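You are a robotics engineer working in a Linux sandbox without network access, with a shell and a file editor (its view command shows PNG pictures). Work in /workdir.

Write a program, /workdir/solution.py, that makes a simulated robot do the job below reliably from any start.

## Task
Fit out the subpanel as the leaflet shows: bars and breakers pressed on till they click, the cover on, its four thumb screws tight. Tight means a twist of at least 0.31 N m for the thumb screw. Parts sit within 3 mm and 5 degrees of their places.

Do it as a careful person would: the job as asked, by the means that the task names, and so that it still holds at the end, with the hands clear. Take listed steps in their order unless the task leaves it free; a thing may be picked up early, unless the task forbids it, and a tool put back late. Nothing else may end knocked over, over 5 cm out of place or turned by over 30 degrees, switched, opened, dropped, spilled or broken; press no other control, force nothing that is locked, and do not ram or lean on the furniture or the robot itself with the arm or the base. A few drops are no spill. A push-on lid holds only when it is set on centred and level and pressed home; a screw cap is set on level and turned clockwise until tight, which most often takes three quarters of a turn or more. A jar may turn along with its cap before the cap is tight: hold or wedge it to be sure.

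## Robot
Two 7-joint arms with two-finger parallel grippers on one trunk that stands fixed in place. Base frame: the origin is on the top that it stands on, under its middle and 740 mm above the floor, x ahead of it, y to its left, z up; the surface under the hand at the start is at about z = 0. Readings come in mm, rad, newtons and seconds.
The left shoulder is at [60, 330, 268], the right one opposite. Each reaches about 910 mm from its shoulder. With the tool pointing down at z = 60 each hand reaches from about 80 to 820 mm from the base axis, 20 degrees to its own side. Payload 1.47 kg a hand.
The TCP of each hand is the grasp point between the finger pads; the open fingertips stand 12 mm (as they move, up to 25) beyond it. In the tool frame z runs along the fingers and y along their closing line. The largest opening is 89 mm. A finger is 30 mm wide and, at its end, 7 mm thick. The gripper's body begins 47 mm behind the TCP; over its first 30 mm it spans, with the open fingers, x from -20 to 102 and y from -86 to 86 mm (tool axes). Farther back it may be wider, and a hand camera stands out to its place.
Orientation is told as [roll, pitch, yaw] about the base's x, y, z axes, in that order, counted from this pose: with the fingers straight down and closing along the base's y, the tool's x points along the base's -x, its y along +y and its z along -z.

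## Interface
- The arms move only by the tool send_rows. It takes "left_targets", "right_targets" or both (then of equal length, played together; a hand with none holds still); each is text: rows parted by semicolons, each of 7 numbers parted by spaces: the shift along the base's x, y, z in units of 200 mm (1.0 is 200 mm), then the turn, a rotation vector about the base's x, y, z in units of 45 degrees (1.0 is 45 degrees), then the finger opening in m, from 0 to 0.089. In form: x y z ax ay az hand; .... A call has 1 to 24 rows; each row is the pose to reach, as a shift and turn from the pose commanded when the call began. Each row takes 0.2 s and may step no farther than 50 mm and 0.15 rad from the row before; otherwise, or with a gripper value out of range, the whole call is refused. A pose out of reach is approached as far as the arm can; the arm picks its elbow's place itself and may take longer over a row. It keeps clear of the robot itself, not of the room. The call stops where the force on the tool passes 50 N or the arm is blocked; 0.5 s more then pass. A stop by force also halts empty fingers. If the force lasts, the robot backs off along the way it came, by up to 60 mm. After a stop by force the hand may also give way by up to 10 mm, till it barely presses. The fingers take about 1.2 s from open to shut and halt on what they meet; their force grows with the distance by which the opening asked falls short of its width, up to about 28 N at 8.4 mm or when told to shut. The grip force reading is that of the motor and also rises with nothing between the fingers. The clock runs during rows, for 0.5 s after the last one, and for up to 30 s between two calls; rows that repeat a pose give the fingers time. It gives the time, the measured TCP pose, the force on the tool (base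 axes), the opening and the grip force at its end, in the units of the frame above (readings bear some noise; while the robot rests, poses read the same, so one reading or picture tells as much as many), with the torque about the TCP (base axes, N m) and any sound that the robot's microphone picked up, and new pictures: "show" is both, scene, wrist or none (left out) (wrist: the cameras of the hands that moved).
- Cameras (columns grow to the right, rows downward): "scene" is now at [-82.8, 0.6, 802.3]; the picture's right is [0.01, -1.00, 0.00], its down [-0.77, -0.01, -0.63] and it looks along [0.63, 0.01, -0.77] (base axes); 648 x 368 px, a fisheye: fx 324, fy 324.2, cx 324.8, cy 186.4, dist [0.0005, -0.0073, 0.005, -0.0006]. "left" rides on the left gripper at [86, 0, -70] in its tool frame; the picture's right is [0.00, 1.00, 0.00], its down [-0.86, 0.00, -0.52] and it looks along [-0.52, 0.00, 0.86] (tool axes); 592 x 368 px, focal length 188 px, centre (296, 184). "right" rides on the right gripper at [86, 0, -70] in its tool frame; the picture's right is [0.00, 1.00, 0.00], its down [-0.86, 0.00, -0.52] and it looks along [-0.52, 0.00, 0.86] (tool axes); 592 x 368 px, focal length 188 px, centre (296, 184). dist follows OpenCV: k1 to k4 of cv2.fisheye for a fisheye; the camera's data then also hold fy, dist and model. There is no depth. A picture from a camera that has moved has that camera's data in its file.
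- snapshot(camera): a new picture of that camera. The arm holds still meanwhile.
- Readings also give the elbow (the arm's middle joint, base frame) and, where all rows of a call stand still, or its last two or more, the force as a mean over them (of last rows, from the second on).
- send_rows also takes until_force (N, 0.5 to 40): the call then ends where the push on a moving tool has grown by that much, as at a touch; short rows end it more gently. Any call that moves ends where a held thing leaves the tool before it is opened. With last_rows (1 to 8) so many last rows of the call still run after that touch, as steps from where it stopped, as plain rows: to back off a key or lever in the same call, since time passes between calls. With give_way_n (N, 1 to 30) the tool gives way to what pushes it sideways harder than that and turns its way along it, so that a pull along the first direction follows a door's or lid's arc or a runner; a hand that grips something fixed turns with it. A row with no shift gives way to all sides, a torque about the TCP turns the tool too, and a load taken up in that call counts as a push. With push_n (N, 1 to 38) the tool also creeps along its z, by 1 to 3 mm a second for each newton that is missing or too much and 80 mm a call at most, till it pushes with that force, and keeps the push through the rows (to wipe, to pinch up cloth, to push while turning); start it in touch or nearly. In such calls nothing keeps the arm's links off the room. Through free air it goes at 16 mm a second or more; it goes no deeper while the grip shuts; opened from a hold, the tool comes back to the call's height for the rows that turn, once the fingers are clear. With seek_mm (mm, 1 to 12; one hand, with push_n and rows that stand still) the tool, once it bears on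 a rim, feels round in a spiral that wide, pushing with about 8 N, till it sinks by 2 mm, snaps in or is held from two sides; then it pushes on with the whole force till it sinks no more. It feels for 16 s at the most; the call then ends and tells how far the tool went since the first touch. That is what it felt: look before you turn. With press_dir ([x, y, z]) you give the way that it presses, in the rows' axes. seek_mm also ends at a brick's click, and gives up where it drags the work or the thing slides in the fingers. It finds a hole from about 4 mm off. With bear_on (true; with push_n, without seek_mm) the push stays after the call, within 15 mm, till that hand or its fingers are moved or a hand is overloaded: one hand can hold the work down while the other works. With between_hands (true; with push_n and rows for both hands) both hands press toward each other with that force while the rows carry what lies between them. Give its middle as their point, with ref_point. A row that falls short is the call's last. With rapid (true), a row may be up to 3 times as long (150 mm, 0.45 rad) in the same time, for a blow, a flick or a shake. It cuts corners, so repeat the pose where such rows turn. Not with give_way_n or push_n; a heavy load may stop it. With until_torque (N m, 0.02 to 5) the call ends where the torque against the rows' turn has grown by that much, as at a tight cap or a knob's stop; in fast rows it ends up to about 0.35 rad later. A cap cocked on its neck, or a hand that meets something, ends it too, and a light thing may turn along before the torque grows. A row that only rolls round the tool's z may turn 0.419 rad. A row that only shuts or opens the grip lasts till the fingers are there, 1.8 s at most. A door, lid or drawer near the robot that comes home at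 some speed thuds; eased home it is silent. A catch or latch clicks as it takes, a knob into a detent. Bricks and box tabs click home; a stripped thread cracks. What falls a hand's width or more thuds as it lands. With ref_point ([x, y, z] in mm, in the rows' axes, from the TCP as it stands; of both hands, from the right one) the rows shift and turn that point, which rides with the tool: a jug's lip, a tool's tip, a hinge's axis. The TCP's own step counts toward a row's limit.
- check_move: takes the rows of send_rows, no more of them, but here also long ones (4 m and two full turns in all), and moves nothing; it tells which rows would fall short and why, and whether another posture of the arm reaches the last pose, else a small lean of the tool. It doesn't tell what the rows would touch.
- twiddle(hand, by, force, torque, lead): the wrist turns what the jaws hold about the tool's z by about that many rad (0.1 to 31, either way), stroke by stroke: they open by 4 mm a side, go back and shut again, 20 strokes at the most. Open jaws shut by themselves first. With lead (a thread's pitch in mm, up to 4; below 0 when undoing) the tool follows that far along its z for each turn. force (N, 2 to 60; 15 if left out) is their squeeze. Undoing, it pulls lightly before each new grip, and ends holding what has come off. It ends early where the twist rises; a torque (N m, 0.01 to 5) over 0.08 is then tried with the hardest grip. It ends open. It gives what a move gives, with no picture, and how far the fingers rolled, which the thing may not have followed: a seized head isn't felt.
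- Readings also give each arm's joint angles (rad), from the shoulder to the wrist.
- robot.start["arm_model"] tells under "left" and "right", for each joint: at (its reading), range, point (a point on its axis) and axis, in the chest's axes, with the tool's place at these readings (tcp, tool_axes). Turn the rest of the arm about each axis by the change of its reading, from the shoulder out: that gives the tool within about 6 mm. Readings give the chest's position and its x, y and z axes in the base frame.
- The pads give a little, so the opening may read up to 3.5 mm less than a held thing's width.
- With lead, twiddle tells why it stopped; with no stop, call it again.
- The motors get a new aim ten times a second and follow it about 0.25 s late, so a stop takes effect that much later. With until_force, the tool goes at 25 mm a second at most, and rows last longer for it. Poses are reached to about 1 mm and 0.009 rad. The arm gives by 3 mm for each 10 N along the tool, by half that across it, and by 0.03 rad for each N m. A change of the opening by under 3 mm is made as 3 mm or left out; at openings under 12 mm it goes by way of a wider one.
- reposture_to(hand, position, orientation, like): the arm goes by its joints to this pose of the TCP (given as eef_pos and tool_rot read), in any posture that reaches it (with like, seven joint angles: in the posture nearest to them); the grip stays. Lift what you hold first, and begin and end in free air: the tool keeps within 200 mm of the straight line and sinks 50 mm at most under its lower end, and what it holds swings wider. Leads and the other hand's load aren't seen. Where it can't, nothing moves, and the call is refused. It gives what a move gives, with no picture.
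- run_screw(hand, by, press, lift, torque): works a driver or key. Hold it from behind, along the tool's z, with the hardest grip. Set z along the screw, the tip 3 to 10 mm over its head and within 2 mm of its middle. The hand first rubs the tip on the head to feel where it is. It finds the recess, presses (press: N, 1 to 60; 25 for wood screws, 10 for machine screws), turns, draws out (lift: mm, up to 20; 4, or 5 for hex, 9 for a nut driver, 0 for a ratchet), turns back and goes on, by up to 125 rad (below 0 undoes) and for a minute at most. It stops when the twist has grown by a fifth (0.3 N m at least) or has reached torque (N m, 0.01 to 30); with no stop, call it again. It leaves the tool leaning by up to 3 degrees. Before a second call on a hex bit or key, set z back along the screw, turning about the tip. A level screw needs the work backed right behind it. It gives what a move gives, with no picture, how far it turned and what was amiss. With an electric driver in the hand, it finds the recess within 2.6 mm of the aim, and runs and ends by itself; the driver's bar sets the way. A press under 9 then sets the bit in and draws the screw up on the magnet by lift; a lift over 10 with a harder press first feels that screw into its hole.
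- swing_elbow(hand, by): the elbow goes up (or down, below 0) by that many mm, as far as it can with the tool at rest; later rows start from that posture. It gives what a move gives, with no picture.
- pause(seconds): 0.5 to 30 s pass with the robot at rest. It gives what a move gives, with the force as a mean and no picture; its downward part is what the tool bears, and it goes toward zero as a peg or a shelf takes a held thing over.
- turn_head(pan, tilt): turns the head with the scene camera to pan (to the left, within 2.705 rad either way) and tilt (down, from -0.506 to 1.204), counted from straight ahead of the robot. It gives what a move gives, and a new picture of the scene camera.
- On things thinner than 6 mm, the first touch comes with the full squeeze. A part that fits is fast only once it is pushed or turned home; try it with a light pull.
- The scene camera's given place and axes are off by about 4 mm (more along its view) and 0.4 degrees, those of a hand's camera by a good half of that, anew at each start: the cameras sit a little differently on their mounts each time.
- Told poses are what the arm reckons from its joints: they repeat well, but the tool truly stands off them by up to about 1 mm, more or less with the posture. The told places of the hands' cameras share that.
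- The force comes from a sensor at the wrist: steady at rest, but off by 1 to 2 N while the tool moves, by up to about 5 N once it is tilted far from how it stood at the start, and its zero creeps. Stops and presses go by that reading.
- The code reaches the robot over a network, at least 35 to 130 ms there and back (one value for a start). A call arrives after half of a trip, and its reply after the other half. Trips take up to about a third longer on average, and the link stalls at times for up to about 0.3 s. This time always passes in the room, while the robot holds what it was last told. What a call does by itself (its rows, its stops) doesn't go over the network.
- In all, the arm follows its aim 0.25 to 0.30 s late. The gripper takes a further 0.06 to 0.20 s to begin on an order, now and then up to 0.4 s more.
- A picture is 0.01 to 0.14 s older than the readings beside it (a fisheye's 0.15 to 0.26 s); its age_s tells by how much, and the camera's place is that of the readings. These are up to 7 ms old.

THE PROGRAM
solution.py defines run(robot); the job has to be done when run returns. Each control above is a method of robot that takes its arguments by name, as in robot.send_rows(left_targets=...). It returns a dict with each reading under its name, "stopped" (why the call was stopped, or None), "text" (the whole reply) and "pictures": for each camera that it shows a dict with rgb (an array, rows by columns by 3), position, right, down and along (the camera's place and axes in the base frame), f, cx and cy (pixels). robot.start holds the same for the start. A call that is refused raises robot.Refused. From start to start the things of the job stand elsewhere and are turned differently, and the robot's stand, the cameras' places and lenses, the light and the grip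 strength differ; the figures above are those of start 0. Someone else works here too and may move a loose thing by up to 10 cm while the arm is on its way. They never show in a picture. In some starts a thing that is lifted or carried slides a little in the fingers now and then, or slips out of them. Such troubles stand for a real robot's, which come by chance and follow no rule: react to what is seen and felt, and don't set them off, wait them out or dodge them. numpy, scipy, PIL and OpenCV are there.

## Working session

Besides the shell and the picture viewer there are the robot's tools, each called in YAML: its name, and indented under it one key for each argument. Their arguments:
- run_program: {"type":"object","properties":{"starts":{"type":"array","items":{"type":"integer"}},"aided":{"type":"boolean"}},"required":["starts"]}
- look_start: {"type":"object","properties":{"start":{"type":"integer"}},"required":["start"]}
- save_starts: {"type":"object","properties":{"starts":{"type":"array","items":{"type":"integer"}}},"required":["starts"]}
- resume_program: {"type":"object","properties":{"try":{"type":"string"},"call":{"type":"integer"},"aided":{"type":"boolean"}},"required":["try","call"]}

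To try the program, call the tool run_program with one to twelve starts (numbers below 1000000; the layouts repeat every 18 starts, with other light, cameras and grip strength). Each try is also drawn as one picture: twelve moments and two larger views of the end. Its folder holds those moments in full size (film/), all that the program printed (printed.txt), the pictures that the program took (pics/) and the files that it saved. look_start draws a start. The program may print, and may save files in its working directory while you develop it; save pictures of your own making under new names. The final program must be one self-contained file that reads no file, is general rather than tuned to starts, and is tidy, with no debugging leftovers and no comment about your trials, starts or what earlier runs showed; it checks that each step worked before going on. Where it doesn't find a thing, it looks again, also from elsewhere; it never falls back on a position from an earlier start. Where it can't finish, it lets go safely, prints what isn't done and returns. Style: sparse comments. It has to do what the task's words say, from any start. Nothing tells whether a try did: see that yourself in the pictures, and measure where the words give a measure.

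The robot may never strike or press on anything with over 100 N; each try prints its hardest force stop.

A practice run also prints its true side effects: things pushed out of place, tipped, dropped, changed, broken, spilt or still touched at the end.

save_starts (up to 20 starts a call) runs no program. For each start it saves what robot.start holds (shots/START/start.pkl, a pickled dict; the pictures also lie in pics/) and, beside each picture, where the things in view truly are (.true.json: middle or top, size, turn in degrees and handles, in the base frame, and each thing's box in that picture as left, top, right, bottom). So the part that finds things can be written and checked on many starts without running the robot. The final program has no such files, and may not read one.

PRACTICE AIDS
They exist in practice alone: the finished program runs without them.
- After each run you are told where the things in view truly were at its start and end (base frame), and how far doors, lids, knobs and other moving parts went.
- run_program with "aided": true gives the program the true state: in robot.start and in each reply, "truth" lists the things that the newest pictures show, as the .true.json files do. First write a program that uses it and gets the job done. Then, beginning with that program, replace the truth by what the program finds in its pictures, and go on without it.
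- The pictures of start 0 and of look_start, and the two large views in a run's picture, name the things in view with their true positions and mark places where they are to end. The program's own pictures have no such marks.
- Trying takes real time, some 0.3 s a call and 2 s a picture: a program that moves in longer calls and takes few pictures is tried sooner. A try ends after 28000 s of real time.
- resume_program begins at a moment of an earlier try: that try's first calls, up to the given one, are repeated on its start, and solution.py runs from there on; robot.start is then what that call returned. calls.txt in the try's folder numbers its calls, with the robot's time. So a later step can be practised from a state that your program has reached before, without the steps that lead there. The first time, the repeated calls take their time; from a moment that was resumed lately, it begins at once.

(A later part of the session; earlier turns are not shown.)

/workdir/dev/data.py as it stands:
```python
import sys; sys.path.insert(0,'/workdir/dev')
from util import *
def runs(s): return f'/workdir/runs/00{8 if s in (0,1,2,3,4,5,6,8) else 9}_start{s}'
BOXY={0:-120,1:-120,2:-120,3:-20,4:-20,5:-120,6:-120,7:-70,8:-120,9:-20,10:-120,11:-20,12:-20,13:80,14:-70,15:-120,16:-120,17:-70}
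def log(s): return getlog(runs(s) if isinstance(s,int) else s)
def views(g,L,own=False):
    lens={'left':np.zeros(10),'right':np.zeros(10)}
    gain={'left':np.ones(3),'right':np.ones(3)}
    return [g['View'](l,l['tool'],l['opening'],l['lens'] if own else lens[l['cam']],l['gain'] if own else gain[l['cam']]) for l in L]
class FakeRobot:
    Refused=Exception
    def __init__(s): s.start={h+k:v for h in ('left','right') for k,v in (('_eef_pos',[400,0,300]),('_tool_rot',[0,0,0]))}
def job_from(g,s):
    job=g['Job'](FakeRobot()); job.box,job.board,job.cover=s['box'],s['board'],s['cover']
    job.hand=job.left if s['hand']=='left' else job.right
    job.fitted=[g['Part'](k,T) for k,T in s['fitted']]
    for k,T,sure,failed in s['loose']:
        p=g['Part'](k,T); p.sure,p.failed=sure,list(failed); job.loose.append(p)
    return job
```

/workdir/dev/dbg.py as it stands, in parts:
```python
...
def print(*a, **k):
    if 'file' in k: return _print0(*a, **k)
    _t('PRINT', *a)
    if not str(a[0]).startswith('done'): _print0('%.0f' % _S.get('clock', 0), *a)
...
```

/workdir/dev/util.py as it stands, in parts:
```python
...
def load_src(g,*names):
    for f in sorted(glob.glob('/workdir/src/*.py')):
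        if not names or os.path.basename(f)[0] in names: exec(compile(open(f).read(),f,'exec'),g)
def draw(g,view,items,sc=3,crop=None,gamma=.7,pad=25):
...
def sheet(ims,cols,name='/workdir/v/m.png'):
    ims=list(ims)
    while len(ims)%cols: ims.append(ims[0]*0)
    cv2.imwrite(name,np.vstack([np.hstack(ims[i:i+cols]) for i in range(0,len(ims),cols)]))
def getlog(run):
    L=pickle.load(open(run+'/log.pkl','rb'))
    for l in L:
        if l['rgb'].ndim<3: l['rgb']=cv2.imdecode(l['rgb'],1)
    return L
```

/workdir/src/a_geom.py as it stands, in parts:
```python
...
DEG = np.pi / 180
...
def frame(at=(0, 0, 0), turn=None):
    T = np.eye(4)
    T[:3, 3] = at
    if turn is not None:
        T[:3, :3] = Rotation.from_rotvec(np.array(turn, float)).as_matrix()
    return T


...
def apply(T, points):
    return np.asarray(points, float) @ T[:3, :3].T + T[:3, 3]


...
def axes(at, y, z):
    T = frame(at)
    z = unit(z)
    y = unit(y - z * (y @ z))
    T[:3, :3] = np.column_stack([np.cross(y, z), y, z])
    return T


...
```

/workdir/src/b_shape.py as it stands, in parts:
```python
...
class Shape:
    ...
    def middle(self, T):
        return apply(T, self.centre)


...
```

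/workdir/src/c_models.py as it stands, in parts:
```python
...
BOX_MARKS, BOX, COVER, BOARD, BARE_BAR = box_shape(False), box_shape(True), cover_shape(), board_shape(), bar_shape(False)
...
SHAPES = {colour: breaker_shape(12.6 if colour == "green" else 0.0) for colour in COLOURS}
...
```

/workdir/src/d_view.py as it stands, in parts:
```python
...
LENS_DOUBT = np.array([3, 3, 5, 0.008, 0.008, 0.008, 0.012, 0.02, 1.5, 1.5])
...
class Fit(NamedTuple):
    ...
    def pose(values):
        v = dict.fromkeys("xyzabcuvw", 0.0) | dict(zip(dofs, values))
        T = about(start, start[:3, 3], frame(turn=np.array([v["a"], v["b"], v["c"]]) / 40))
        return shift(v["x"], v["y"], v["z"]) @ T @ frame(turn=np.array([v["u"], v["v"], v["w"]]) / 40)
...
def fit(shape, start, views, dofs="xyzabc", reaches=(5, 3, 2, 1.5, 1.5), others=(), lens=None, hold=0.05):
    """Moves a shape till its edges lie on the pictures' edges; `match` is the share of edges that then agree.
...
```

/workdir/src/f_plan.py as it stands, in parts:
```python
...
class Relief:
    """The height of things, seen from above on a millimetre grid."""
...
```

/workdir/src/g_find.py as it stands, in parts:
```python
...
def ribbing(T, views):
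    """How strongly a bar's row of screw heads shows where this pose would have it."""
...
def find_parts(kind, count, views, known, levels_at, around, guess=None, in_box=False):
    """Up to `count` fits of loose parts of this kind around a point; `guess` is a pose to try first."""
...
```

```bash
cd /workdir && cat dev/v3.py dev/w12.py dev/w14.py; ls runs/033_start161 | head -30
```

```text
import sys; sys.path.insert(0,'/workdir/dev')
from data import *
ims=[]
for run,ks in eval(sys.argv[1]):
    L=getlog('runs/'+run)
    for k in ks: ims.append(L[k]['rgb'][:305,:,::-1])
sheet(ims,int(sys.argv[2]) if len(sys.argv)>2 else 3)
import sys; sys.path.insert(0,'/workdir/dev')
from data import *
load_src(globals())
run=sys.argv[1]; L=getlog('runs/'+run); S=pickle.load(open('runs/%s/states.pkl'%run,'rb')); ims=[]
for t in eval(sys.argv[2]):
    s=[s for s in S if s['what']=='inspect' and s['look']<len(L) and L[s['look']]['clock']<=t][-1]
    ls=[l for l in L[s['look']:s['look']+4] if 'inspect' in l['tag']]; V=views(globals(),ls,True)
    known=[(BOX,s['box']),(BOARD,s['board'])]+[(COVER,s['cover'])]*(s['cover'] is not None)+[(SHAPES[k],T) for k,T in s['fitted']]+[(SHAPES[p[0]],p[1]) for p in s['loose']]
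    r=find_parts(s['kind'],1,V,known,Relief(known).levels,s['point'],s['guess'],len(sys.argv)>3); sh=SHAPES[s['kind']]
    print(t,len(V),[('%.2f'%f.match,sh.middle(f.pose),f.pose[:3,2],f.pose[:3,1]) for f in r])
    T=r[0].pose if r else frame(s['point'])
    ims+=[draw(globals(),v,[(sh,T)],2,(180,130)) for v in V]+[np.zeros((260,360,3),np.uint8)]*(4-len(V))
sheet(ims,4)
import sys; sys.path.insert(0,'/workdir/dev')
from data import *
load_src(globals())
ims=[]
for run,t0,t1,p in eval(sys.argv[1]):
    L=[l for l in getlog('runs/'+run) if t0<=l['clock']<=t1]
    for v in views(globals(),L,True):
        c=v.project(np.array(p,float)).astype(int)
        if not v.shows(np.array(p,float)): continue
        im=cv2.copyMakeBorder(v.rgb,100,100,100,100,cv2.BORDER_CONSTANT)[c[1]+100-45:c[1]+100+45,c[0]+100-45:c[0]+100+45]
        im=(255*(im/255.)**0.6).astype(np.uint8)
        ims.append(cv2.resize(im,None,fx=3,fy=3,interpolation=cv2.INTER_CUBIC)[...,::-1])
sheet(ims,6)
calls.txt
film
film.png
log.pkl
pics
printed.txt
solution.py
states.pkl
trace.txt
```

```bash
cd /workdir && cat dev/data.py dev/util.py; python3 dev/w14.py "[('033_start161',40,100,(686,347,20))]"
```

```text
import sys; sys.path.insert(0,'/workdir/dev')
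from util import *
def runs(s): return f'/workdir/runs/00{8 if s in (0,1,2,3,4,5,6,8) else 9}_start{s}'
BOXY={0:-120,1:-120,2:-120,3:-20,4:-20,5:-120,6:-120,7:-70,8:-120,9:-20,10:-120,11:-20,12:-20,13:80,14:-70,15:-120,16:-120,17:-70}
def log(s): return getlog(runs(s) if isinstance(s,int) else s)
def views(g,L,own=False):
    lens={'left':np.zeros(10),'right':np.zeros(10)}
    gain={'left':np.ones(3),'right':np.ones(3)}
    return [g['View'](l,l['tool'],l['opening'],l['lens'] if own else lens[l['cam']],l['gain'] if own else gain[l['cam']]) for l in L]
class FakeRobot:
    Refused=Exception
    def __init__(s): s.start={h+k:v for h in ('left','right') for k,v in (('_eef_pos',[400,0,300]),('_tool_rot',[0,0,0]))}
def job_from(g,s):
    job=g['Job'](FakeRobot()); job.box,job.board,job.cover=s['box'],s['board'],s['cover']
    job.hand=job.left if s['hand']=='left' else job.right
    job.fitted=[g['Part'](k,T) for k,T in s['fitted']]
    for k,T,sure,failed in s['loose']:
        p=g['Part'](k,T); p.sure,p.failed=sure,list(failed); job.loose.append(p)
    return job
import pickle,sys,glob,os
import numpy as np,cv2
np.set_printoptions(precision=2,suppress=True,linewidth=170)
def load_src(g,*names):
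    for f in sorted(glob.glob('/workdir/src/*.py')):
        if not names or os.path.basename(f)[0] in names: exec(compile(open(f).read(),f,'exec'),g)
def draw(g,view,items,sc=3,crop=None,gamma=.7,pad=25):
    im=cv2.resize(view.rgb[...,::-1],None,fx=sc,fy=sc,interpolation=cv2.INTER_CUBIC);im=(255*(im/255.)**gamma).astype(np.uint8)
    allp=[]
    for k,(sh,T) in enumerate(items):
        idx=sh.seen(g['apply'](g['inv'](T),view.eye));P=g['apply'](T,sh.rows[idx,:3]);uv=view.project(P);ok=view.shows(P)
        for p,o in zip(uv,ok):
            if o: cv2.circle(im,tuple(int(v) for v in ((p+.5)*sc-.5)*8),int(7 if sc<4 else 11),[(0,255,255),(255,0,255),(255,255,0),(0,255,0)][k%4],-1,cv2.LINE_AA,3)
        allp.append(uv)
    if crop:
        c=view.project(items[0][1][:3,3]) if len(crop)==2 else crop[2:]
        w,h=crop[:2];x=int(np.clip(c[0]-w/2,0,592-w));y=int(np.clip(c[1]-h/2,0,368-h))
        im=im[int(y*sc):int(y*sc)+int(h*sc),int(x*sc):int(x*sc)+int(w*sc)]
    return im
def sheet(ims,cols,name='/workdir/v/m.png'):
    ims=list(ims)
    while len(ims)%cols: ims.append(ims[0]*0)
    cv2.imwrite(name,np.vstack([np.hstack(ims[i:i+cols]) for i in range(0,len(ims),cols)]))
def getlog(run):
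    L=pickle.load(open(run+'/log.pkl','rb'))
    for l in L:
        if l['rgb'].ndim<3: l['rgb']=cv2.imdecode(l['rgb'],1)
    return L
```

View /workdir/v/m.png

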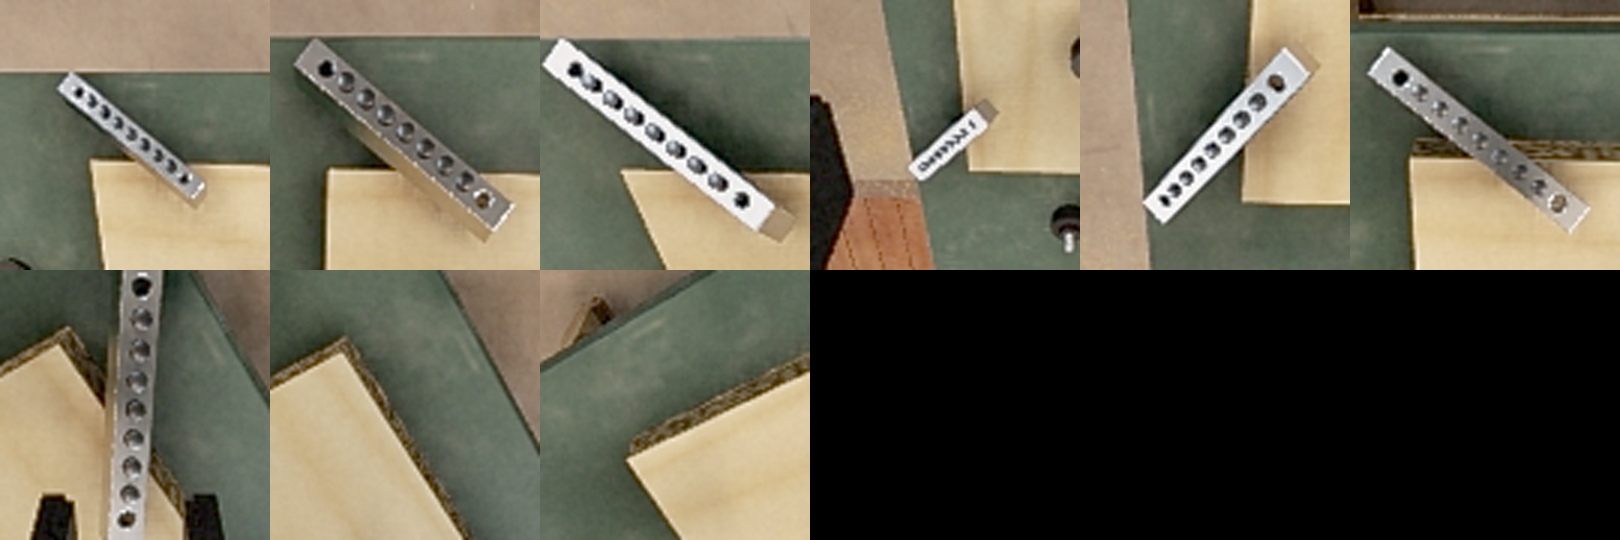

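```bash
cd /workdir && python3 dev/w12.py 033_start161 "[73]"; cat src/d_view.py; cat dev/dbg.py
```

```text
73 3 [('0.54', array([685.91, 348.6 ,  23.5 ]), array([0., 0., 1.]), array([ 0.62,  0.78, -0.  ]))]


# ---------------------------------------------------------------- pictures

LENS_DOUBT = np.array([3, 3, 5, 0.008, 0.008, 0.008, 0.012, 0.02, 1.5, 1.5])


class View:
    """A hand camera's picture, with that camera's errors (place, axes, focal length, bulge, centre) and colour gains."""

    def __init__(self, picture, tool, opening, lens, gain):
        self.rgb = np.ascontiguousarray(picture["rgb"])
        self.img = cv2.GaussianBlur(self.rgb.astype(np.float32), (0, 0), 0.6)
        self.vivid = (2 * self.img - self.img.mean(2, keepdims=True))
        self.told = axes(picture["position"], np.array(picture["down"], float), picture["along"])
        self.f = picture["f"]
        self.centre = np.array([picture["cx"], picture["cy"]]) - 0.5
        self.size = self.rgb.shape[:2]
        self.tool, self.opening, self.lens, self.gain = tool, opening, lens, gain
        self.free = self.beside_gripper()

    def camera(self, lens=None):
        lens = self.lens if lens is None else lens
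        return self.told @ frame(lens[:3], lens[3:6])

    @property
    def eye(self):
        return self.camera()[:3, 3]

    def within(self, room):
        """The same picture, with another frame as the room."""
        view = copy(self)
        view.told, view.tool = inv(room) @ self.told, inv(room) @ self.tool
        return view

    def project(self, points, lens=None):
        lens = self.lens if lens is None else lens
        q = apply(inv(self.camera(lens)), points)
        flat = q[..., :2] / np.maximum(q[..., 2:], 5.0)
        bulge = 1 + lens[6] + lens[7] * np.minimum((flat ** 2).sum(-1, keepdims=True), 4)
        return self.centre + lens[8:10] + self.f * flat * bulge

    def rays(self, pixels):
        seen = (np.asarray(pixels, float) - self.centre - self.lens[8:10]) / self.f
        flat = seen
        for _ in range(4):
            flat = seen / (1 + self.lens[6] + self.lens[7] * (flat ** 2).sum(-1, keepdims=True))
        return unit(np.concatenate([flat, np.ones_like(flat[..., :1])], -1) @ self.camera()[:3, :3].T)

    def on_level(self, pixels, z):
        rays = self.rays(pixels)
        return self.eye + rays * ((z - self.eye[2]) / np.minimum(rays[..., 2:], -0.05))

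    def beside_gripper(self):
        free = np.ones(self.size, np.uint8)
        tip, half = tip_reach(self.opening), self.opening / 2
        pad = corners((-16, half - 1, tip - 60), (16, half + 6, tip + 1))
        back = corners((-12, half, tip - 60), (12, half + 13, tip - 4))
        link = np.vstack([corners((-16, half, tip - 62), (16, half + 21, tip - 42)),
                          corners((-16, 10, -60), (16, 72 + half / 3, -46))])
        for part, side in itertools.product((pad, back, link), (1, -1)):
            outline = self.project(apply(self.tool, part * [1, side, 1]))
            cv2.fillConvexPoly(free, cv2.convexHull(np.round(outline).astype(np.int32)), 0)
        free[305:] = 0
        free[:2] = free[:, :2] = free[:, -2:] = 0
        return free

    def beside(self, known, in_box):
        """Where the picture shows none of these things; the box's floor is left open with `in_box`."""
        free = self.free.copy()
        for shape, T in known:
            for hull in [shape.points] if shape is BOX and not in_box else shape.hulls:
                outline = self.project(apply(T, hull)).clip(-2000, 2000)
                cv2.fillConvexPoly(free, cv2.convexHull(np.round(outline).astype(np.int32)), 0)
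        return free

    def at(self, image, pixels):
        p = np.asarray(pixels, np.float32)
        flat = p.reshape(-1, 2)
        rows = -(-len(flat) // 1000)
        grid = np.resize(flat, (max(rows, 1), 1000, 2)) if len(flat) else np.zeros((1, 1, 2), np.float32)
        values = cv2.remap(image, grid, None, cv2.INTER_LINEAR, borderMode=cv2.BORDER_CONSTANT)
        return values.reshape((-1,) + image.shape[2:])[:len(flat)].reshape(p.shape[:-1] + image.shape[2:])

    def shows(self, points):
        return self.at(self.free, self.project(points)) > 0

    def colours(self, points):
        return self.at(self.img, self.project(points)) * self.gain

    def outline(self, shape, T, others):
        """The shape's edge points that show here: indices, pixels, directions, normals and the darker side."""
        index = shape.seen(apply(inv(T), self.eye))
        points = apply(T, shape.rows[index, :3])
        keep = self.shows(points)
        for other, place in others:
            back = inv(place)
            keep[keep] = ~other.hides(apply(back, self.eye), apply(back, points[keep]), -0.5)
        index, points = index[keep], points[keep]
        pixels, ahead, dark = self.project(points + 0.1 * np.array([0 * points, shape.rows[index, 3:6], shape.rows[index, 12:15]]) @ T[:3, :3].T)
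        along = unit(ahead - pixels)
        normal = along[:, ::-1] * [1, -1]
        return index, pixels, along, normal, ((dark - pixels) * normal).sum(1)

    @cached_property
    def bank(self):
        """Edge strength by direction: sixteen ways toward the darker side, then the same for either side."""
        root = 40 * np.sqrt(self.vivid.clip(-100) + 200)
        gx, gy = (cv2.Sobel(root, cv2.CV_32F, *order, scale=1 / 8) for order in ((1, 0), (0, 1)))
        xx, xy, yy, sx, sy = (a.mean(2) for a in (gx * gx, gx * gy, gy * gy, gx, gy))
        either, falling = [], []
        for a in np.arange(8) * np.pi / 8:
            c, s = np.float32([np.cos(a), np.sin(a)])
            power = (c * c * xx + 2 * c * s * xy + s * s * yy).clip(0)
            strength = ramp(np.sqrt(power), 2, 12) * (power / (xx + yy + 0.01)) ** 2
            either.append(strength - 0.7 * cv2.blur(strength, (9, 9)))
            falling.append(c * sx + s * sy < 0)
        signed = [np.where(down == way, e, np.minimum(e, 0)) for way in (True, False) for e, down in zip(either, falling)]
        return (np.array(signed + either + either) * 127).astype(np.int8)

    def edges(self, shape, T, reach, others=()):
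        """Pairs the shape's edge points with the picture's edges: indices, pixels, normals, strengths."""
        index, pixels, along, normal, darker = self.outline(shape, T, others)
        steps = np.arange(-np.ceil(reach) - 1, np.ceil(reach) + 1.1, 0.5)
        line = pixels[:, None] + steps[:, None] * normal[:, None]
        profile = sum(self.at(self.vivid, line + k * along[:, None]) for k in (-1, 0, 1)) / 3
        change = (profile[:, 2:] - profile[:, :-2]) / np.sqrt(0.5 + (profile[:, 2:] + profile[:, :-2]).mean(2, keepdims=True) / 400)
        strength = np.sqrt((change ** 2).mean(2))
        strength[change.sum(2) * darker[:, None] > 1e-6] *= 0.1
        a, b, c = strength[:, :-2], strength[:, 1:-1], strength[:, 2:]
        steps = steps[2:-2]
        merit = np.where((b >= a) & (b > c), b, 0) * np.exp(-0.5 * (steps / (0.7 * reach)) ** 2)
        k, n = merit.argmax(1), np.arange(len(index))
        a, b, c = a[n, k], b[n, k], c[n, k]
        offset = steps[k] + 0.25 * np.clip((a - c) / np.minimum(a - 2 * b + c, -1e-6), -1, 1)
        return index, pixels + offset[:, None] * normal, normal, np.where(merit[n, k] > 0, b, 0)


class Fit(NamedTuple):
    pose: np.ndarray
    match: float
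    evidence: float
    count: float = 0.0


def align(shape, T, views, span, others=()):
    """Slides a shape over a level grid, `span` mm each way, to where most of its edges find an edge."""
    grid = np.arange(-span, span + 0.1, max(1.5, span / 10))
    slides = np.array(list(itertools.product(grid, grid)))
    total, count = np.zeros(len(slides)), 1e-6
    for view in views:
        index, pixels, _, normal, darker = view.outline(shape, T, others)
        way = normal * np.where(darker < 0, -1, 1)[:, None]
        layer = np.round(np.arctan2(way[:, 1], way[:, 0]) * 8 / np.pi).astype(int) % 16 + 16 * (abs(darker) < 1e-6)
        points = apply(T, shape.rows[index, :3])
        moved = pixels + np.tensordot(slides, view.project(points + np.eye(2, 3)[:, None]) - pixels, 1)
        u, v = ((moved[..., k] + 0.5).astype(int).clip(0, view.size[1 - k] - 1) for k in (0, 1))
        total += view.bank[layer, v, u] @ shape.rows[index, 16] / 127
        count += shape.rows[index, 16].sum()
    return Fit(shift(*slides[total.argmax()]) @ T, total.max() / count, total.max() - 0.15 * count)


def free_pose(start, dofs):
    """Poses near `start`: shifts x, y, z along the room's axes and turns a, b, c about them, u, v, w about its own."""
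    def pose(values):
        v = dict.fromkeys("xyzabcuvw", 0.0) | dict(zip(dofs, values))
        T = about(start, start[:3, 3], frame(turn=np.array([v["a"], v["b"], v["c"]]) / 40))
        return shift(v["x"], v["y"], v["z"]) @ T @ frame(turn=np.array([v["u"], v["v"], v["w"]]) / 40)
    return pose


def fit(shape, start, views, dofs="xyzabc", reaches=(5, 3, 2, 1.5, 1.5), others=(), lens=None, hold=0.05):
    """Moves a shape till its edges lie on the pictures' edges; `match` is the share of edges that then agree.

    With `lens`, the camera's errors are solved for as well, in place."""
    pose = free_pose(start, dofs)
    n = len(dofs)
    x = np.zeros(n) if lens is None else np.concatenate([np.zeros(n), lens / LENS_DOUBT])
    stiffness = np.concatenate([np.ones(n) * hold, np.full(len(x) - n, 3.0)])

    def misses(x, pairs):
        T = pose(x[:n])
        errors = None if lens is None else x[n:] * LENS_DOUBT
        return np.concatenate([((view.project(apply(T, shape.rows[index, :3]), errors) - pixels) * normal).sum(1)
                               for view, (index, pixels, normal, _) in zip(views, pairs)])

    for reach in reaches:
        pairs = [view.edges(shape, pose(x[:n]), reach, others) for view in views]
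        strength = np.concatenate([pair[3] for pair in pairs])
        if len(strength) < 8:
            return Fit(start, 0.0, 0.0)
        weight = np.concatenate([shape.rows[pair[0], 16] for pair in pairs])
        trust = weight * np.clip((strength - 2) / 12, 0, 1)
        r = misses(x, pairs)
        if len(x):
            J = np.column_stack([(misses(x + d, pairs) - r) / 0.01 for d in 0.01 * np.eye(len(x))])
            dx = np.zeros(len(x))
            for scale in (0.6, 0.4, 0.3):
                w = trust / (1 + ((r + J @ dx) / (scale * reach)) ** 2) ** 2
                dx = -np.linalg.solve(J.T @ (J * w[:, None]) + np.diag(stiffness), J.T @ (w * r) + stiffness * x)
            x, r = x + dx, r + J @ dx
        if lens is not None:
            lens[:] = x[n:] * LENS_DOUBT
    match = float((trust * np.exp(-0.5 * (r / 0.7) ** 2)).sum() / weight.sum())
    return Fit(pose(x[:n]), match, (match - 0.4) * weight.sum(), weight.sum())


import pickle as _pk, time as _time, sys as _sys, traceback as _tb
np.set_printoptions(precision=1, suppress=True, linewidth=200)
_LOG, _S, _N, _JOB, _STATES = [], {}, [0], [], []
_F = open('trace.txt', 'w')
def _t(*a):
    print('%4.0f #%d' % (_S.get('clock', 0), _N[0]), *a, file=_F, flush=True)
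def _who(skip=2):
    names, f = [], _sys._getframe(skip)
    while f and len(names) < 5:
        n = f.f_code.co_name
        if not n.startswith(('_', '<')) and n not in ('call', 'rows', 'run', 'install', 'move', 'slide', 'carry'): names.append(n)
        f = f.f_back
    return '<'.join(names[:4])
def _p(T):
    return '%s tilt %.0f yaw %.1f' % (T[:3, 3], angle(T[:3, 2], Z), heading(T[:3, 0]))
def lean_and_yaw(T):
    lean = unit(np.cross(-Z, T[:3, 2])) * angle(-Z, T[:3, 2]) * DEG
    return lean, heading(-(frame(turn=-lean) @ T)[:3, 0])
_call0 = Hand.call
def _call(self, control, **a):
    _N[0] += 1
    try: r = _call0(self, control, **a)
    except Trouble as e:
        _N[0] -= 1; _t('  REFUSED', control, e); raise
    _S.update(self.shared)
    if control != 'snapshot':
        lean, yaw = lean_and_yaw(self.pose)
        extra = [l[:200] for l in r['text'].splitlines() if not l.startswith(('clock', 'left_', 'right_', 'chest', 'head', 'truth', 'pictures', 'left joints', 'right joints', 'stops so', 'hardest press'))]
        extra = [e.replace('the force on the tool changed by as much as was asked', 'TOUCH')[:(60 if 'TOUCH' in e or 'as much as' in e else 200)] for e in extra]
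        _t('    .', self.name[0], _who(), self.at, 'ln', (lean[:2] / DEG).round(), 'yaw %.0f' % yaw, 'F', self.force, *(['T', (1000 * np.array(self.shared[self.name + '_torque'])).round()] if r['stopped'] else []), 'op', self.opening, *extra, 'J', (np.array(self.shared[self.name + '_joint angles']) / DEG).round().astype(int))
    return r
Hand.call = _call
_look0 = Hand.look
def _look(self):
    v = _look0(self)
    picture = self.shared['pictures'][self.name]
    _LOG.append(dict(picture, tool=self.pose, opening=self.opening, cam=self.name, lens=self.lens.copy(), gain=self.gain.copy(), tag=_who(), truth=self.shared.get('truth'), clock=self.shared['clock'], call=_N[0], joints=self.shared[self.name + '_joint angles']))
    _t('   look', len(_LOG) - 1, self.name[0], _who())
    return v
Hand.look = _look
def _wrap(owner, name, before=None, after=None):
    f0 = owner[name] if isinstance(owner, dict) else getattr(owner, name)
    def _f(*a, **k):
        if before: before(*a, **k)
        c = _time.process_time()
        r = f0(*a, **k)
        if after: after(r, _time.process_time() - c, *a, **k)
        return r
    owner.__setitem__(name, _f) if isinstance(owner, dict) else setattr(owner, name, _f)
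def _state(job):
    return dict(call=_N[0], box=job.box, board=job.board, cover=job.cover, hand=job.hand.name, lens=[h.lens.copy() for h in job.hands], gain=[h.gain.copy() for h in job.hands],
                loose=[(p.kind, p.pose, p.sure, list(p.failed)) for p in job.loose], fitted=[(p.kind, p.pose) for p in job.fitted])
def _plan(m, c, job, part, goal):
    _STATES.append(dict(_state(job), what='plan', part=job.loose.index(part), goal=goal))
    if not m: return _t('PLAN none', part.kind, _p(part.pose), 'cpu %.1f' % c)
    a, b = part.pose @ m.grasp, m.target @ m.grasp
    _t('PLAN', part.kind, _p(part.pose), '->', _p(m.target), m.hand.name, 'cost %.0f w %s op %s rel %s' % (m.cost, m.width, m.opening, m.release), 'g', m.grasp[:3, 3], 'leans %.0f %.0f' % (angle(a[:3, 2], -Z), angle(b[:3, 2], -Z)), 'cpu %.1f' % c)
_wrap(Job, 'plan', after=_plan)
_wrap(Job, 'install', before=lambda job, kind, place: (_JOB.append(job), _STATES.append(dict(_state(job), what='install ' + kind)), _t('INSTALL', kind, place[:3, 3])))
_wrap(Job, 'install_cover', before=lambda job: (_STATES.append(dict(_state(job), what='cover')), _t('INSTALL cover')))
_wrap(Job, 'survey', after=lambda r, c, job, keep=None: (_t('SURVEY cpu %.0f board' % c, _p(job.board)), [_t('   ', p.kind, _p(p.pose)) for p in job.loose]))
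_wrap(Job, 'calibrate', after=lambda r, c, job, h: _t('CAL', h.name, _p(job.box), (h.lens / LENS_DOUBT)))
_wrap(Job, 'inspect', after=lambda r, c, job, kind, point, guess=None: _t('INSPECT', kind, point, '->', r and _p(r.pose), 'cpu %.0f' % c))
_wrap(Job, 'hunt', before=lambda job, kind, point: _t('HUNT', kind))
_wrap(Job, 'push_free', before=lambda job, part, goal, limit: _t('PUSH', part.kind))
_wrap(Job, 'let_go', before=lambda job: _t('LET GO'))
_wrap(Job, 'locate_cover', after=lambda r, c, job, g: _t('COVER', r is not None and _p(r)))
_wrap(Job, 'cover_in_hand', after=lambda r, c, job, g: _t('  cover_in_hand d', (inv(r) - inv(g))[:3, 3], 'turn', rotvec(inv(r) @ g) / DEG))
_fit0 = fit
def fit(shape, start, views, *a, **k):
    r = _fit0(shape, start, views, *a, **k)
    n = _sys._getframe(1).f_code.co_name
    if n in ('sighted', 'track_box', 'tighten', 'pick_cover', 'locate_cover', 'calibrate', 'press_home', 'put_cover', 'check'):
        _t('  fit', n, 'd', (r.pose - start)[:3, 3], 'turn', rotvec(r.pose @ inv(start)) / DEG, 'm %.2f' % r.match)
    return r
_best0 = best_fit
def best_fit(shape, guesses, *a, **k):
    r = _best0(shape, guesses, *a, **k)
    if _sys._getframe(1).f_code.co_name in ('pick', 'track_box'):
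        _t('  fit', _sys._getframe(1).f_code.co_name, 'd', (r.pose - guesses[0])[:3, 3], 'turn', rotvec(r.pose @ inv(guesses[0])) / DEG, 'm %.2f' % r.match)
    return r
_wrap(globals(), 'in_hand', after=lambda r, c, kind, grasp, view, **k: _t('  in_hand d', (inv(r) - inv(grasp))[:3, 3], 'turn', rotvec(inv(r) @ grasp) / DEG, 'm %.2f' % _fit0(SHAPES[kind], inv(r), [view.within(view.tool)], '', (1.5,)).match))
_wrap(globals(), 'find_parts', after=lambda r, c, kind, count, views, *a: count == 1 and _t('  found', kind, len(views), [('%.2f' % f.match, _p(f.pose)) for f in r], 'cpu %.0f' % c))
_wrap(globals(), 'find_tumbled', after=lambda r, c, kind, *a: _t('  tumbled', kind, [('%.2f' % f.match, _p(f.pose)) for f in r], 'cpu %.0f' % c))
_wrap(Job, 'inspect', before=lambda job, kind, point, guess=None: _STATES.append(dict(_state(job), what='inspect', kind=kind, point=point, guess=guess, look=len(_LOG))))
_print0 = print
def print(*a, **k):
    if 'file' in k: return _print0(*a, **k)
    _t('PRINT', *a)
    if not str(a[0]).startswith('done'): _print0('%.0f' % _S.get('clock', 0), *a)
_run0 = run
def run(robot):
    try: _run0(robot)
    except Exception:
        _t(_tb.format_exc()); _print0(_tb.format_exc()[-900:])
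    finally:
        _t('END'); _print0('end', _S.get('clock'), 'calls', _N[0], 'pics', len(_LOG), 'cpu %.0f' % _time.process_time())
        for l in _LOG: l['rgb'] = cv2.imencode('.png', l['rgb'])[1]
        _pk.dump(_LOG, open('log.pkl', 'wb')); _pk.dump(_STATES, open('states.pkl', 'wb'))
```

View /workdir/v/m.png

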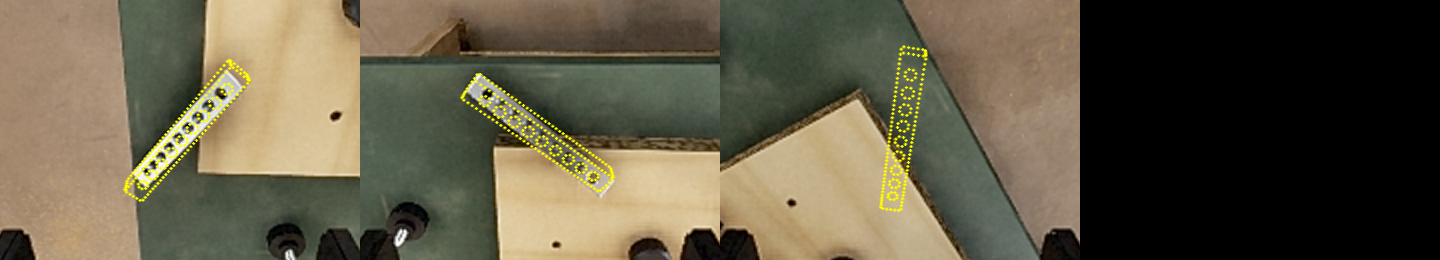

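```bash
cd /workdir && cat src/c_models.py src/b_shape.py; cat > dev/y1.py <<'E'
import sys; sys.path.insert(0,'/workdir/dev')
from data import *
load_src(globals())
run='033_start161'; L=getlog('runs/'+run); S=pickle.load(open('runs/%s/states.pkl'%run,'rb'))
print([t for t in L[16]['truth'] if 'bar' in str(t.get('name'))])
E
python3 dev/y1.py
```

```text
# ---------------------------------------------------------------- the kit

BOARD_TOP = 18.0
BOARD_HALF = np.array([163.0, 128.0])
BOARD_HOLES = [(90.0, y) for y in (-90.0, -30.0, 30.0, 90.0)]
BOX_TOP = 55.4
BOX_HALF = np.array([100.0, 165.0])
SCREW_HOLES = [(83.0, -148.0), (-83.0, -148.0), (83.0, 148.0), (-83.0, 148.0)]
SLOT_PITCH = 25.4
SLOT_FLOOR = 12.4
BREAKER_SEAT = 14.2
BAR_SEAT = 29.6
BAR_TOP = 12.1
SCREW_REST = 51.0
BAR_PLACES = {"silver": (-72.0, 45.0), "copper": (74.0, -45.0)}
BREAKER_TOP = 55.6
SHANK = 11.0
COVER_THICK = 2.5
HANDLE = np.array([61.5, 45.5, 35.0])

# The leaflet's steps 3 to 5: colour and slot number (the double breaker spans slots 1 and 2).
BREAKER_STEPS = [("white", 7), ("white", 4), ("green", 1.5),
                 ("red", 3), ("red", 5), ("red", 9),
                 ("blue", 6), ("blue", 8), ("blue", 10)]


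def dark_outline(shape, first):
    """Marks the edges from row `first` on as the outline of something dark."""
    rows = shape.rows[first:]
    rows[:, 12:15] = -unit(rows[:, 6:9] + rows[:, 9:12])
    rows[:, 15] = 0


def box_shape(rim):
    s = Shape(4)
    for x, y in SCREW_HOLES:
        s.hole(x, y, BOX_TOP, 2.75, weight=2)
        a, b = np.sign([x, y])
        s.block(*np.sort([(69 * a, 134 * b, 4), (97 * a, 162 * b, BOX_TOP)], 0), edges="")
        if rim:
            s.line((69 * a, 134 * b, BOX_TOP), (69 * a, 160 * b, BOX_TOP))
            s.line((69 * a, 134 * b, BOX_TOP), (95 * a, 134 * b, BOX_TOP))
    for a in (1, -1):
        s.block(*np.sort([(97 * a, -162, 0), (99.7 * a, 162, BOX_TOP)], 0), edges="")
        s.block(*np.sort([(-97, 162 * a, 0), (97, 164.6 * a, BOX_TOP)], 0), edges="")
        if rim:
            s.line((99.7 * a, -160, BOX_TOP), (99.7 * a, 160, BOX_TOP), a * X, Z, sharp=False, weight=0.3)
            s.line((-95, 164.6 * a, BOX_TOP), (95, 164.6 * a, BOX_TOP), a * Y, Z, sharp=False, weight=0.3)
    first = len(s.rows)
    for (x, y), end in itertools.product(BAR_PLACES.values(), (-36, 36)):
        s.rod(x, y + end, 6.7, 4.4, BAR_SEAT)
    s.block((-40.7, -130.7, 4.4), (40.7, 130.7, SLOT_FLOOR), edges="foot", weight=0.5)
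    for a in (1, -1):
        s.block(*np.sort([(38.5 * a, -130.7, SLOT_FLOOR), (40.7 * a, 130.7, 20)], 0), edges="")
        s.line((40.7 * a, -130, 20), (40.7 * a, 130, 20), a * X, Z, weight=0.5)
        s.line((-38, 130.7 * a, SLOT_FLOOR), (38, 130.7 * a, SLOT_FLOOR), a * Y, Z, weight=0.5)
    dark_outline(s, first)
    return s


def breaker_shape(wide):
    s = Shape(2.5)
    s.block((-36.5, -10.2 - wide, 0), (36.5, 10.2 + wide, 11), edges="side foot")
    s.block((-36.6, -12.2 - wide, 11), (36.6, 12.2 + wide, 39.8), edges="top side foot")
    dark_outline(s, 0)
    s.block((-21.8, -12.2 - wide, 39.8), (21.8, 12.2 + wide, BREAKER_TOP), weight=1.5)
    first = len(s.rows)
    s.block((2.4, -5.6 - wide, BREAKER_TOP), (8.6, 5.6 + wide, 64.5), weight=1.5)
    dark_outline(s, first)
    return s


def bar_shape(holes=True):
    s = Shape(2.5)
    s.block((-5.9, -45.8, 0), (5.9, 45.8, 11.6))
    if not holes:
        return s
    for y in (-36, 36):
        s.hole(0, y, 11.6, 2.7, 8)
        s.hole(0, y, 0, 2.7, 8, normal=-Z)
    for y in np.arange(-27, 28, 9):
        first = len(s.rows)
        s.hole(0, y, 12.1, 2.95, 8, weight=0.5)
        s.rows[first:, 12:15] = 0
    return s


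def screw_shape():
    s = Shape(2.5)
    s.rod(0, 0, 12.55, 15.7, 26.8, sides=24)
    s.rod(0, 0, 11.0, 26.8, 28.2, sides=24, edges="top")
    s.rod(0, 0, 5.8, 11, 15.7, edges="side foot")
    s.rod(0, 0, 2.5, 0, 11, sides=10, edges="side foot")
    return s


def cover_shape():
    s = Shape(6)
    for low, high in (((-100, -165), (-23, 165)), ((23, -165), (100, 165)), ((-23, -165), (23, -128)), ((-23, 128), (23, 165))):
        s.block((*low, 0), (*high, COVER_THICK), edges="")
    for x, y in ((100, 165), (23, 128)):
        ring = [(x, y, COVER_THICK), (-x, y, COVER_THICK), (-x, -y, COVER_THICK), (x, -y, COVER_THICK)]
        for i in range(4):
            s.line(ring[i - 1], ring[i], weight=3 if x == 23 and i % 2 else 1)
    first = len(s.rows)
    for x, y in SCREW_HOLES:
        s.hole(x, y, COVER_THICK, 3.1)
    s.rows[first:, 12:15] = 0
    for a in (1, -1):
        s.rod(0, 0, 4, -HANDLE[1], HANDLE[1], place=shift(a * HANDLE[0], 0, HANDLE[2]) @ spin(X, 90), edges="", sides=8)
        for b in (1, -1):
            s.rod(a * HANDLE[0], b * HANDLE[1], 4, COVER_THICK, HANDLE[2], edges="", sides=8)
    return s


def board_shape():
    s = Shape(8)
    s.block((*-BOARD_HALF, 0), (*BOARD_HALF, BOARD_TOP - 0.3), edges="top")
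    for x, y in BOARD_HOLES:
        s.hole(x, y, BOARD_TOP - 0.3, 2.8, 8)
    return s


def hole_shape():
    s = Shape(1.5)
    s.hole(0, 0, BOX_TOP + COVER_THICK - SCREW_REST, 2.9)
    return s


COVER_HOLE = hole_shape()
BOX_MARKS, BOX, COVER, BOARD, BARE_BAR = box_shape(False), box_shape(True), cover_shape(), board_shape(), bar_shape(False)
COLOURS = ("green", "red", "blue", "white")
SHAPES = {colour: breaker_shape(12.6 if colour == "green" else 0.0) for colour in COLOURS}
SHAPES |= {metal: bar_shape() for metal in BAR_PLACES} | {"screw": screw_shape()}


def stand_height(x):
    """The leaflet's stand rises toward the robot; nothing is planned under this slope."""
    return np.clip((340 - x) * 1.2, 0, 280)


# ---------------------------------------------------------------- shapes

class Shape:
    """Convex solids and drawn lines, with points along their edges."""

    def __init__(self, step=3.0):
        self.step = step
        self.solids = []
        self.hulls = []
        self.balls = np.zeros((0, 4))
        self.rows = np.zeros((0, 17))

    def line(self, a, b, one=Z, other=Z, sharp=True, dark=(0, 0, 0), weight=1.0):
        """An edge between two faces; `dark` points to its darker side, where that is known."""
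        a, b = np.array(a, float), np.array(b, float)
        n = max(1, int(norm(b - a) / self.step + 0.37))
        points = a + (np.arange(n)[:, None] + 0.5) / n * (b - a)
        rest = np.concatenate([unit(b - a), one, other, dark, [sharp, weight]])
        self.rows = np.vstack([self.rows, np.hstack([points, np.tile(rest, (n, 1))])])

    def hole(self, x, y, z, radius, sides=12, weight=1.0, normal=Z):
        ring = np.column_stack([circle(x, y, radius / np.cos(np.pi / sides), sides), np.full(sides, z)])
        for a, b in zip(ring, np.roll(ring, -1, 0)):
            self.line(a, b, normal, normal, dark=unit([x, y, z] - (a + b) / 2), weight=weight)

    def prism(self, outline, z0, z1, smooth=False, place=np.eye(4), edges="top side foot", weight=1.0):
        outline = np.array(outline, float)
        low = apply(place, np.column_stack([outline, np.full(len(outline), z0)]))
        high = apply(place, np.column_stack([outline, np.full(len(outline), z1)]))
        up = place[:3, 2]
        sides = unit(np.cross(np.roll(low, -1, 0) - low, up))
        normals = np.vstack([sides, up, -up])
        self.solids.append((normals, (normals * np.vstack([low, high[:1], low[:1]])).sum(1)))
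        self.hulls.append(np.vstack([low, high]))
        middle = self.hulls[-1].mean(0)
        self.balls = np.vstack([self.balls, [*middle, np.linalg.norm(self.hulls[-1] - middle, axis=1).max()]])
        for i, side in enumerate(sides):
            j = (i + 1) % len(sides)
            if "top" in edges:
                self.line(high[i], high[j], side, up, weight=weight)
            if "foot" in edges:
                self.line(low[i], low[j], side, -up, weight=weight)
            if "side" in edges:
                self.line(low[j], high[j], side, sides[j], sharp=not smooth, weight=weight)

    def block(self, low, high, **more):
        (x0, y0, z0), (x1, y1, z1) = low, high
        self.prism([(x0, y0), (x1, y0), (x1, y1), (x0, y1)], z0, z1, **more)

    def rod(self, x, y, radius, z0, z1, sides=16, **more):
        self.prism(circle(x, y, radius * (1 + (np.pi / sides) ** 2 / 3), sides), z0, z1, smooth=True, **more)

    def holds(self, points, margin=0.0):
        return np.any([(points @ normals.T < offsets + margin).all(1) for normals, offsets in self.solids], 0)

    def hides(self, eye, points, margin=0.0):
        """Which points lie behind or inside a solid, seen from `eye`; all in the shape's frame."""
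        hidden = np.zeros(len(points), bool)
        far = np.linalg.norm(eye - points, axis=1)
        rays = (eye - points) / far[:, None]
        to_eye = eye - self.balls[:, :3]
        passing = (to_eye ** 2).sum(1) - (rays @ to_eye.T) ** 2 < (self.balls[:, 3] + margin) ** 2
        for k in np.flatnonzero(passing.any(0)):
            (normals, offsets), some = self.solids[k], passing[:, k]
            rate = rays[some] @ normals.T
            t = (offsets + margin - points[some] @ normals.T) / np.where(rate == 0, 1e-12, rate)
            hidden[some] |= np.where(rate < 0, t, 0).max(1).clip(0) < np.minimum(np.where(rate >= 0, t, 1e9).min(1), far[some])
        return hidden

    def seen(self, eye):
        """The edge points that show from `eye`."""
        rays = unit(eye - self.rows[:, :3])
        one, other = (rays * self.rows[:, 6:9]).sum(1), (rays * self.rows[:, 9:12]).sum(1)
        shown = (one * other < 0) | ((one > 0.05) & (other > 0.05) & (self.rows[:, 15] > 0))
        index = np.flatnonzero(shown)
        return index[~self.hides(eye, self.rows[index, :3] + 0.3 * rays[index], -0.15)]

    @cached_property
    def points(self):
        return np.vstack(self.hulls)

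    @cached_property
    def skin(self):
        """Points spread evenly over the outside, their normals, and which of them are on the third solid."""
        step, rows = np.ptp(self.points, axis=0).prod() ** (1 / 3) / 6.5, []
        for k, ((normals, offsets), hull) in enumerate(zip(self.solids, self.hulls)):
            low, high = hull.min(0), hull.max(0)
            for normal, offset in zip(normals, offsets):
                counts = np.where(abs(normal) > 0.99, 1, np.ceil((high - low) / step)).astype(int)
                points = low + (np.indices(counts).reshape(3, -1).T + 0.5) / counts * (high - low)
                points = points[(abs(offset - points @ normal) < step / 2) | (abs(normal).max() > 0.99)]
                points += np.outer(offset - points @ normal, normal)
                points = points[(points @ normals.T < offsets + 0.01).all(1) & ~self.holds(points + 0.5 * normal)]
                rows += [(*point, *normal, k) for point in points]
        rows = np.array(rows)
        return rows[:, :3], rows[:, 3:6], (rows[:, 6] == 2).astype(int)

    @cached_property
    def centre(self):
        return (self.points.min(0) + self.points.max(0)) / 2

    def middle(self, T):
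        return apply(T, self.centre)


def circle(x, y, radius, sides):
    a = np.arange(sides) * 2 * np.pi / sides
    return np.column_stack([x + radius * np.cos(a), y + radius * np.sin(a)])


def resting(shape, turn):
    """The shape turned that way and standing on z = 0."""
    return shift(z=-apply(turn, shape.points)[:, 2].min()) @ turn
[{'name': 'neutral bar', 'centre': [684.0, 349.0, 20.0], 'size': [92.0, 12.0, 12.0], 'yaw': 55.0, 'tilt': 27, 'foot_top_z': [0.0, 41.0]}, {'name': 'ground bar', 'centre': [649.0, 185.0, 24.0], 'size': [92.0, 12.0, 12.0], 'yaw': 88.0, 'tilt': 0, 'foot_top_z': [18.0, 30.0]}]
```

```bash
cd /workdir && cat > dev/y1.py <<'E'
import sys; sys.path.insert(0,'/workdir/dev')
from data import *
load_src(globals())
run='033_start161'; L=getlog('runs/'+run); S=pickle.load(open('runs/%s/states.pkl'%run,'rb'))
s=[s for s in S if s['what']=='inspect'][0]
V=views(globals(),L[16:18],True); V3=views(globals(),L[18:19],True)
known=[(BOX,s['box']),(BOARD,s['board'])]+[(SHAPES[p[0]],p[1]) for p in s['loose']]
sh=SHAPES['silver']
y=np.array([np.cos(55*DEG)*np.cos(27*DEG),np.sin(55*DEG)*np.cos(27*DEG),-np.sin(27*DEG)])
T=axes((0,0,0),y,Z-y*y[2]); T=frame(np.array([684,349,20])-sh.middle(T))@T
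ims=[]
def show(n,f):
    print(n,'%.2f'%f.match,sh.middle(f.pose),f.pose[:3,2],f.pose[:3,1],'low %.1f'%apply(f.pose,sh.points)[:,2].min(),'ribs %.2f'%ribbing(f.pose,V))
    ims.extend(draw(globals(),v,[(sh,f.pose)],4,(110,100)) for v in V+V3)
show('truth',fit(sh,T,V,'',(1.5,)))
show('fit from truth',fit(sh,T,V,'xyzabc',(2,2,1.5,1.5)))
r=find_parts('silver',1,V,known,Relief(known).levels,s['point'],s['guess'])
show('found',r[0])
print(V[0].lens/LENS_DOUBT)
sheet(ims,3)
E
python3 dev/y1.py
```

```text
truth 0.43 [684. 349.  20.] [0.26 0.37 0.89] [ 0.51  0.73 -0.45] low -6.0 ribs 0.32
fit from truth 0.47 [684.47 348.98  21.02] [0.33 0.32 0.89] [ 0.5   0.74 -0.45] low -5.3 ribs 0.39
found 0.61 [690.66 349.07  28.3 ] [0.34 0.38 0.86] [ 0.43  0.75 -0.5 ] low -0.0 ribs 0.53
[ 1.23 -0.18 -1.48 -0.02 -0.41  0.22  0.16  0.02 -0.06  0.16]
```

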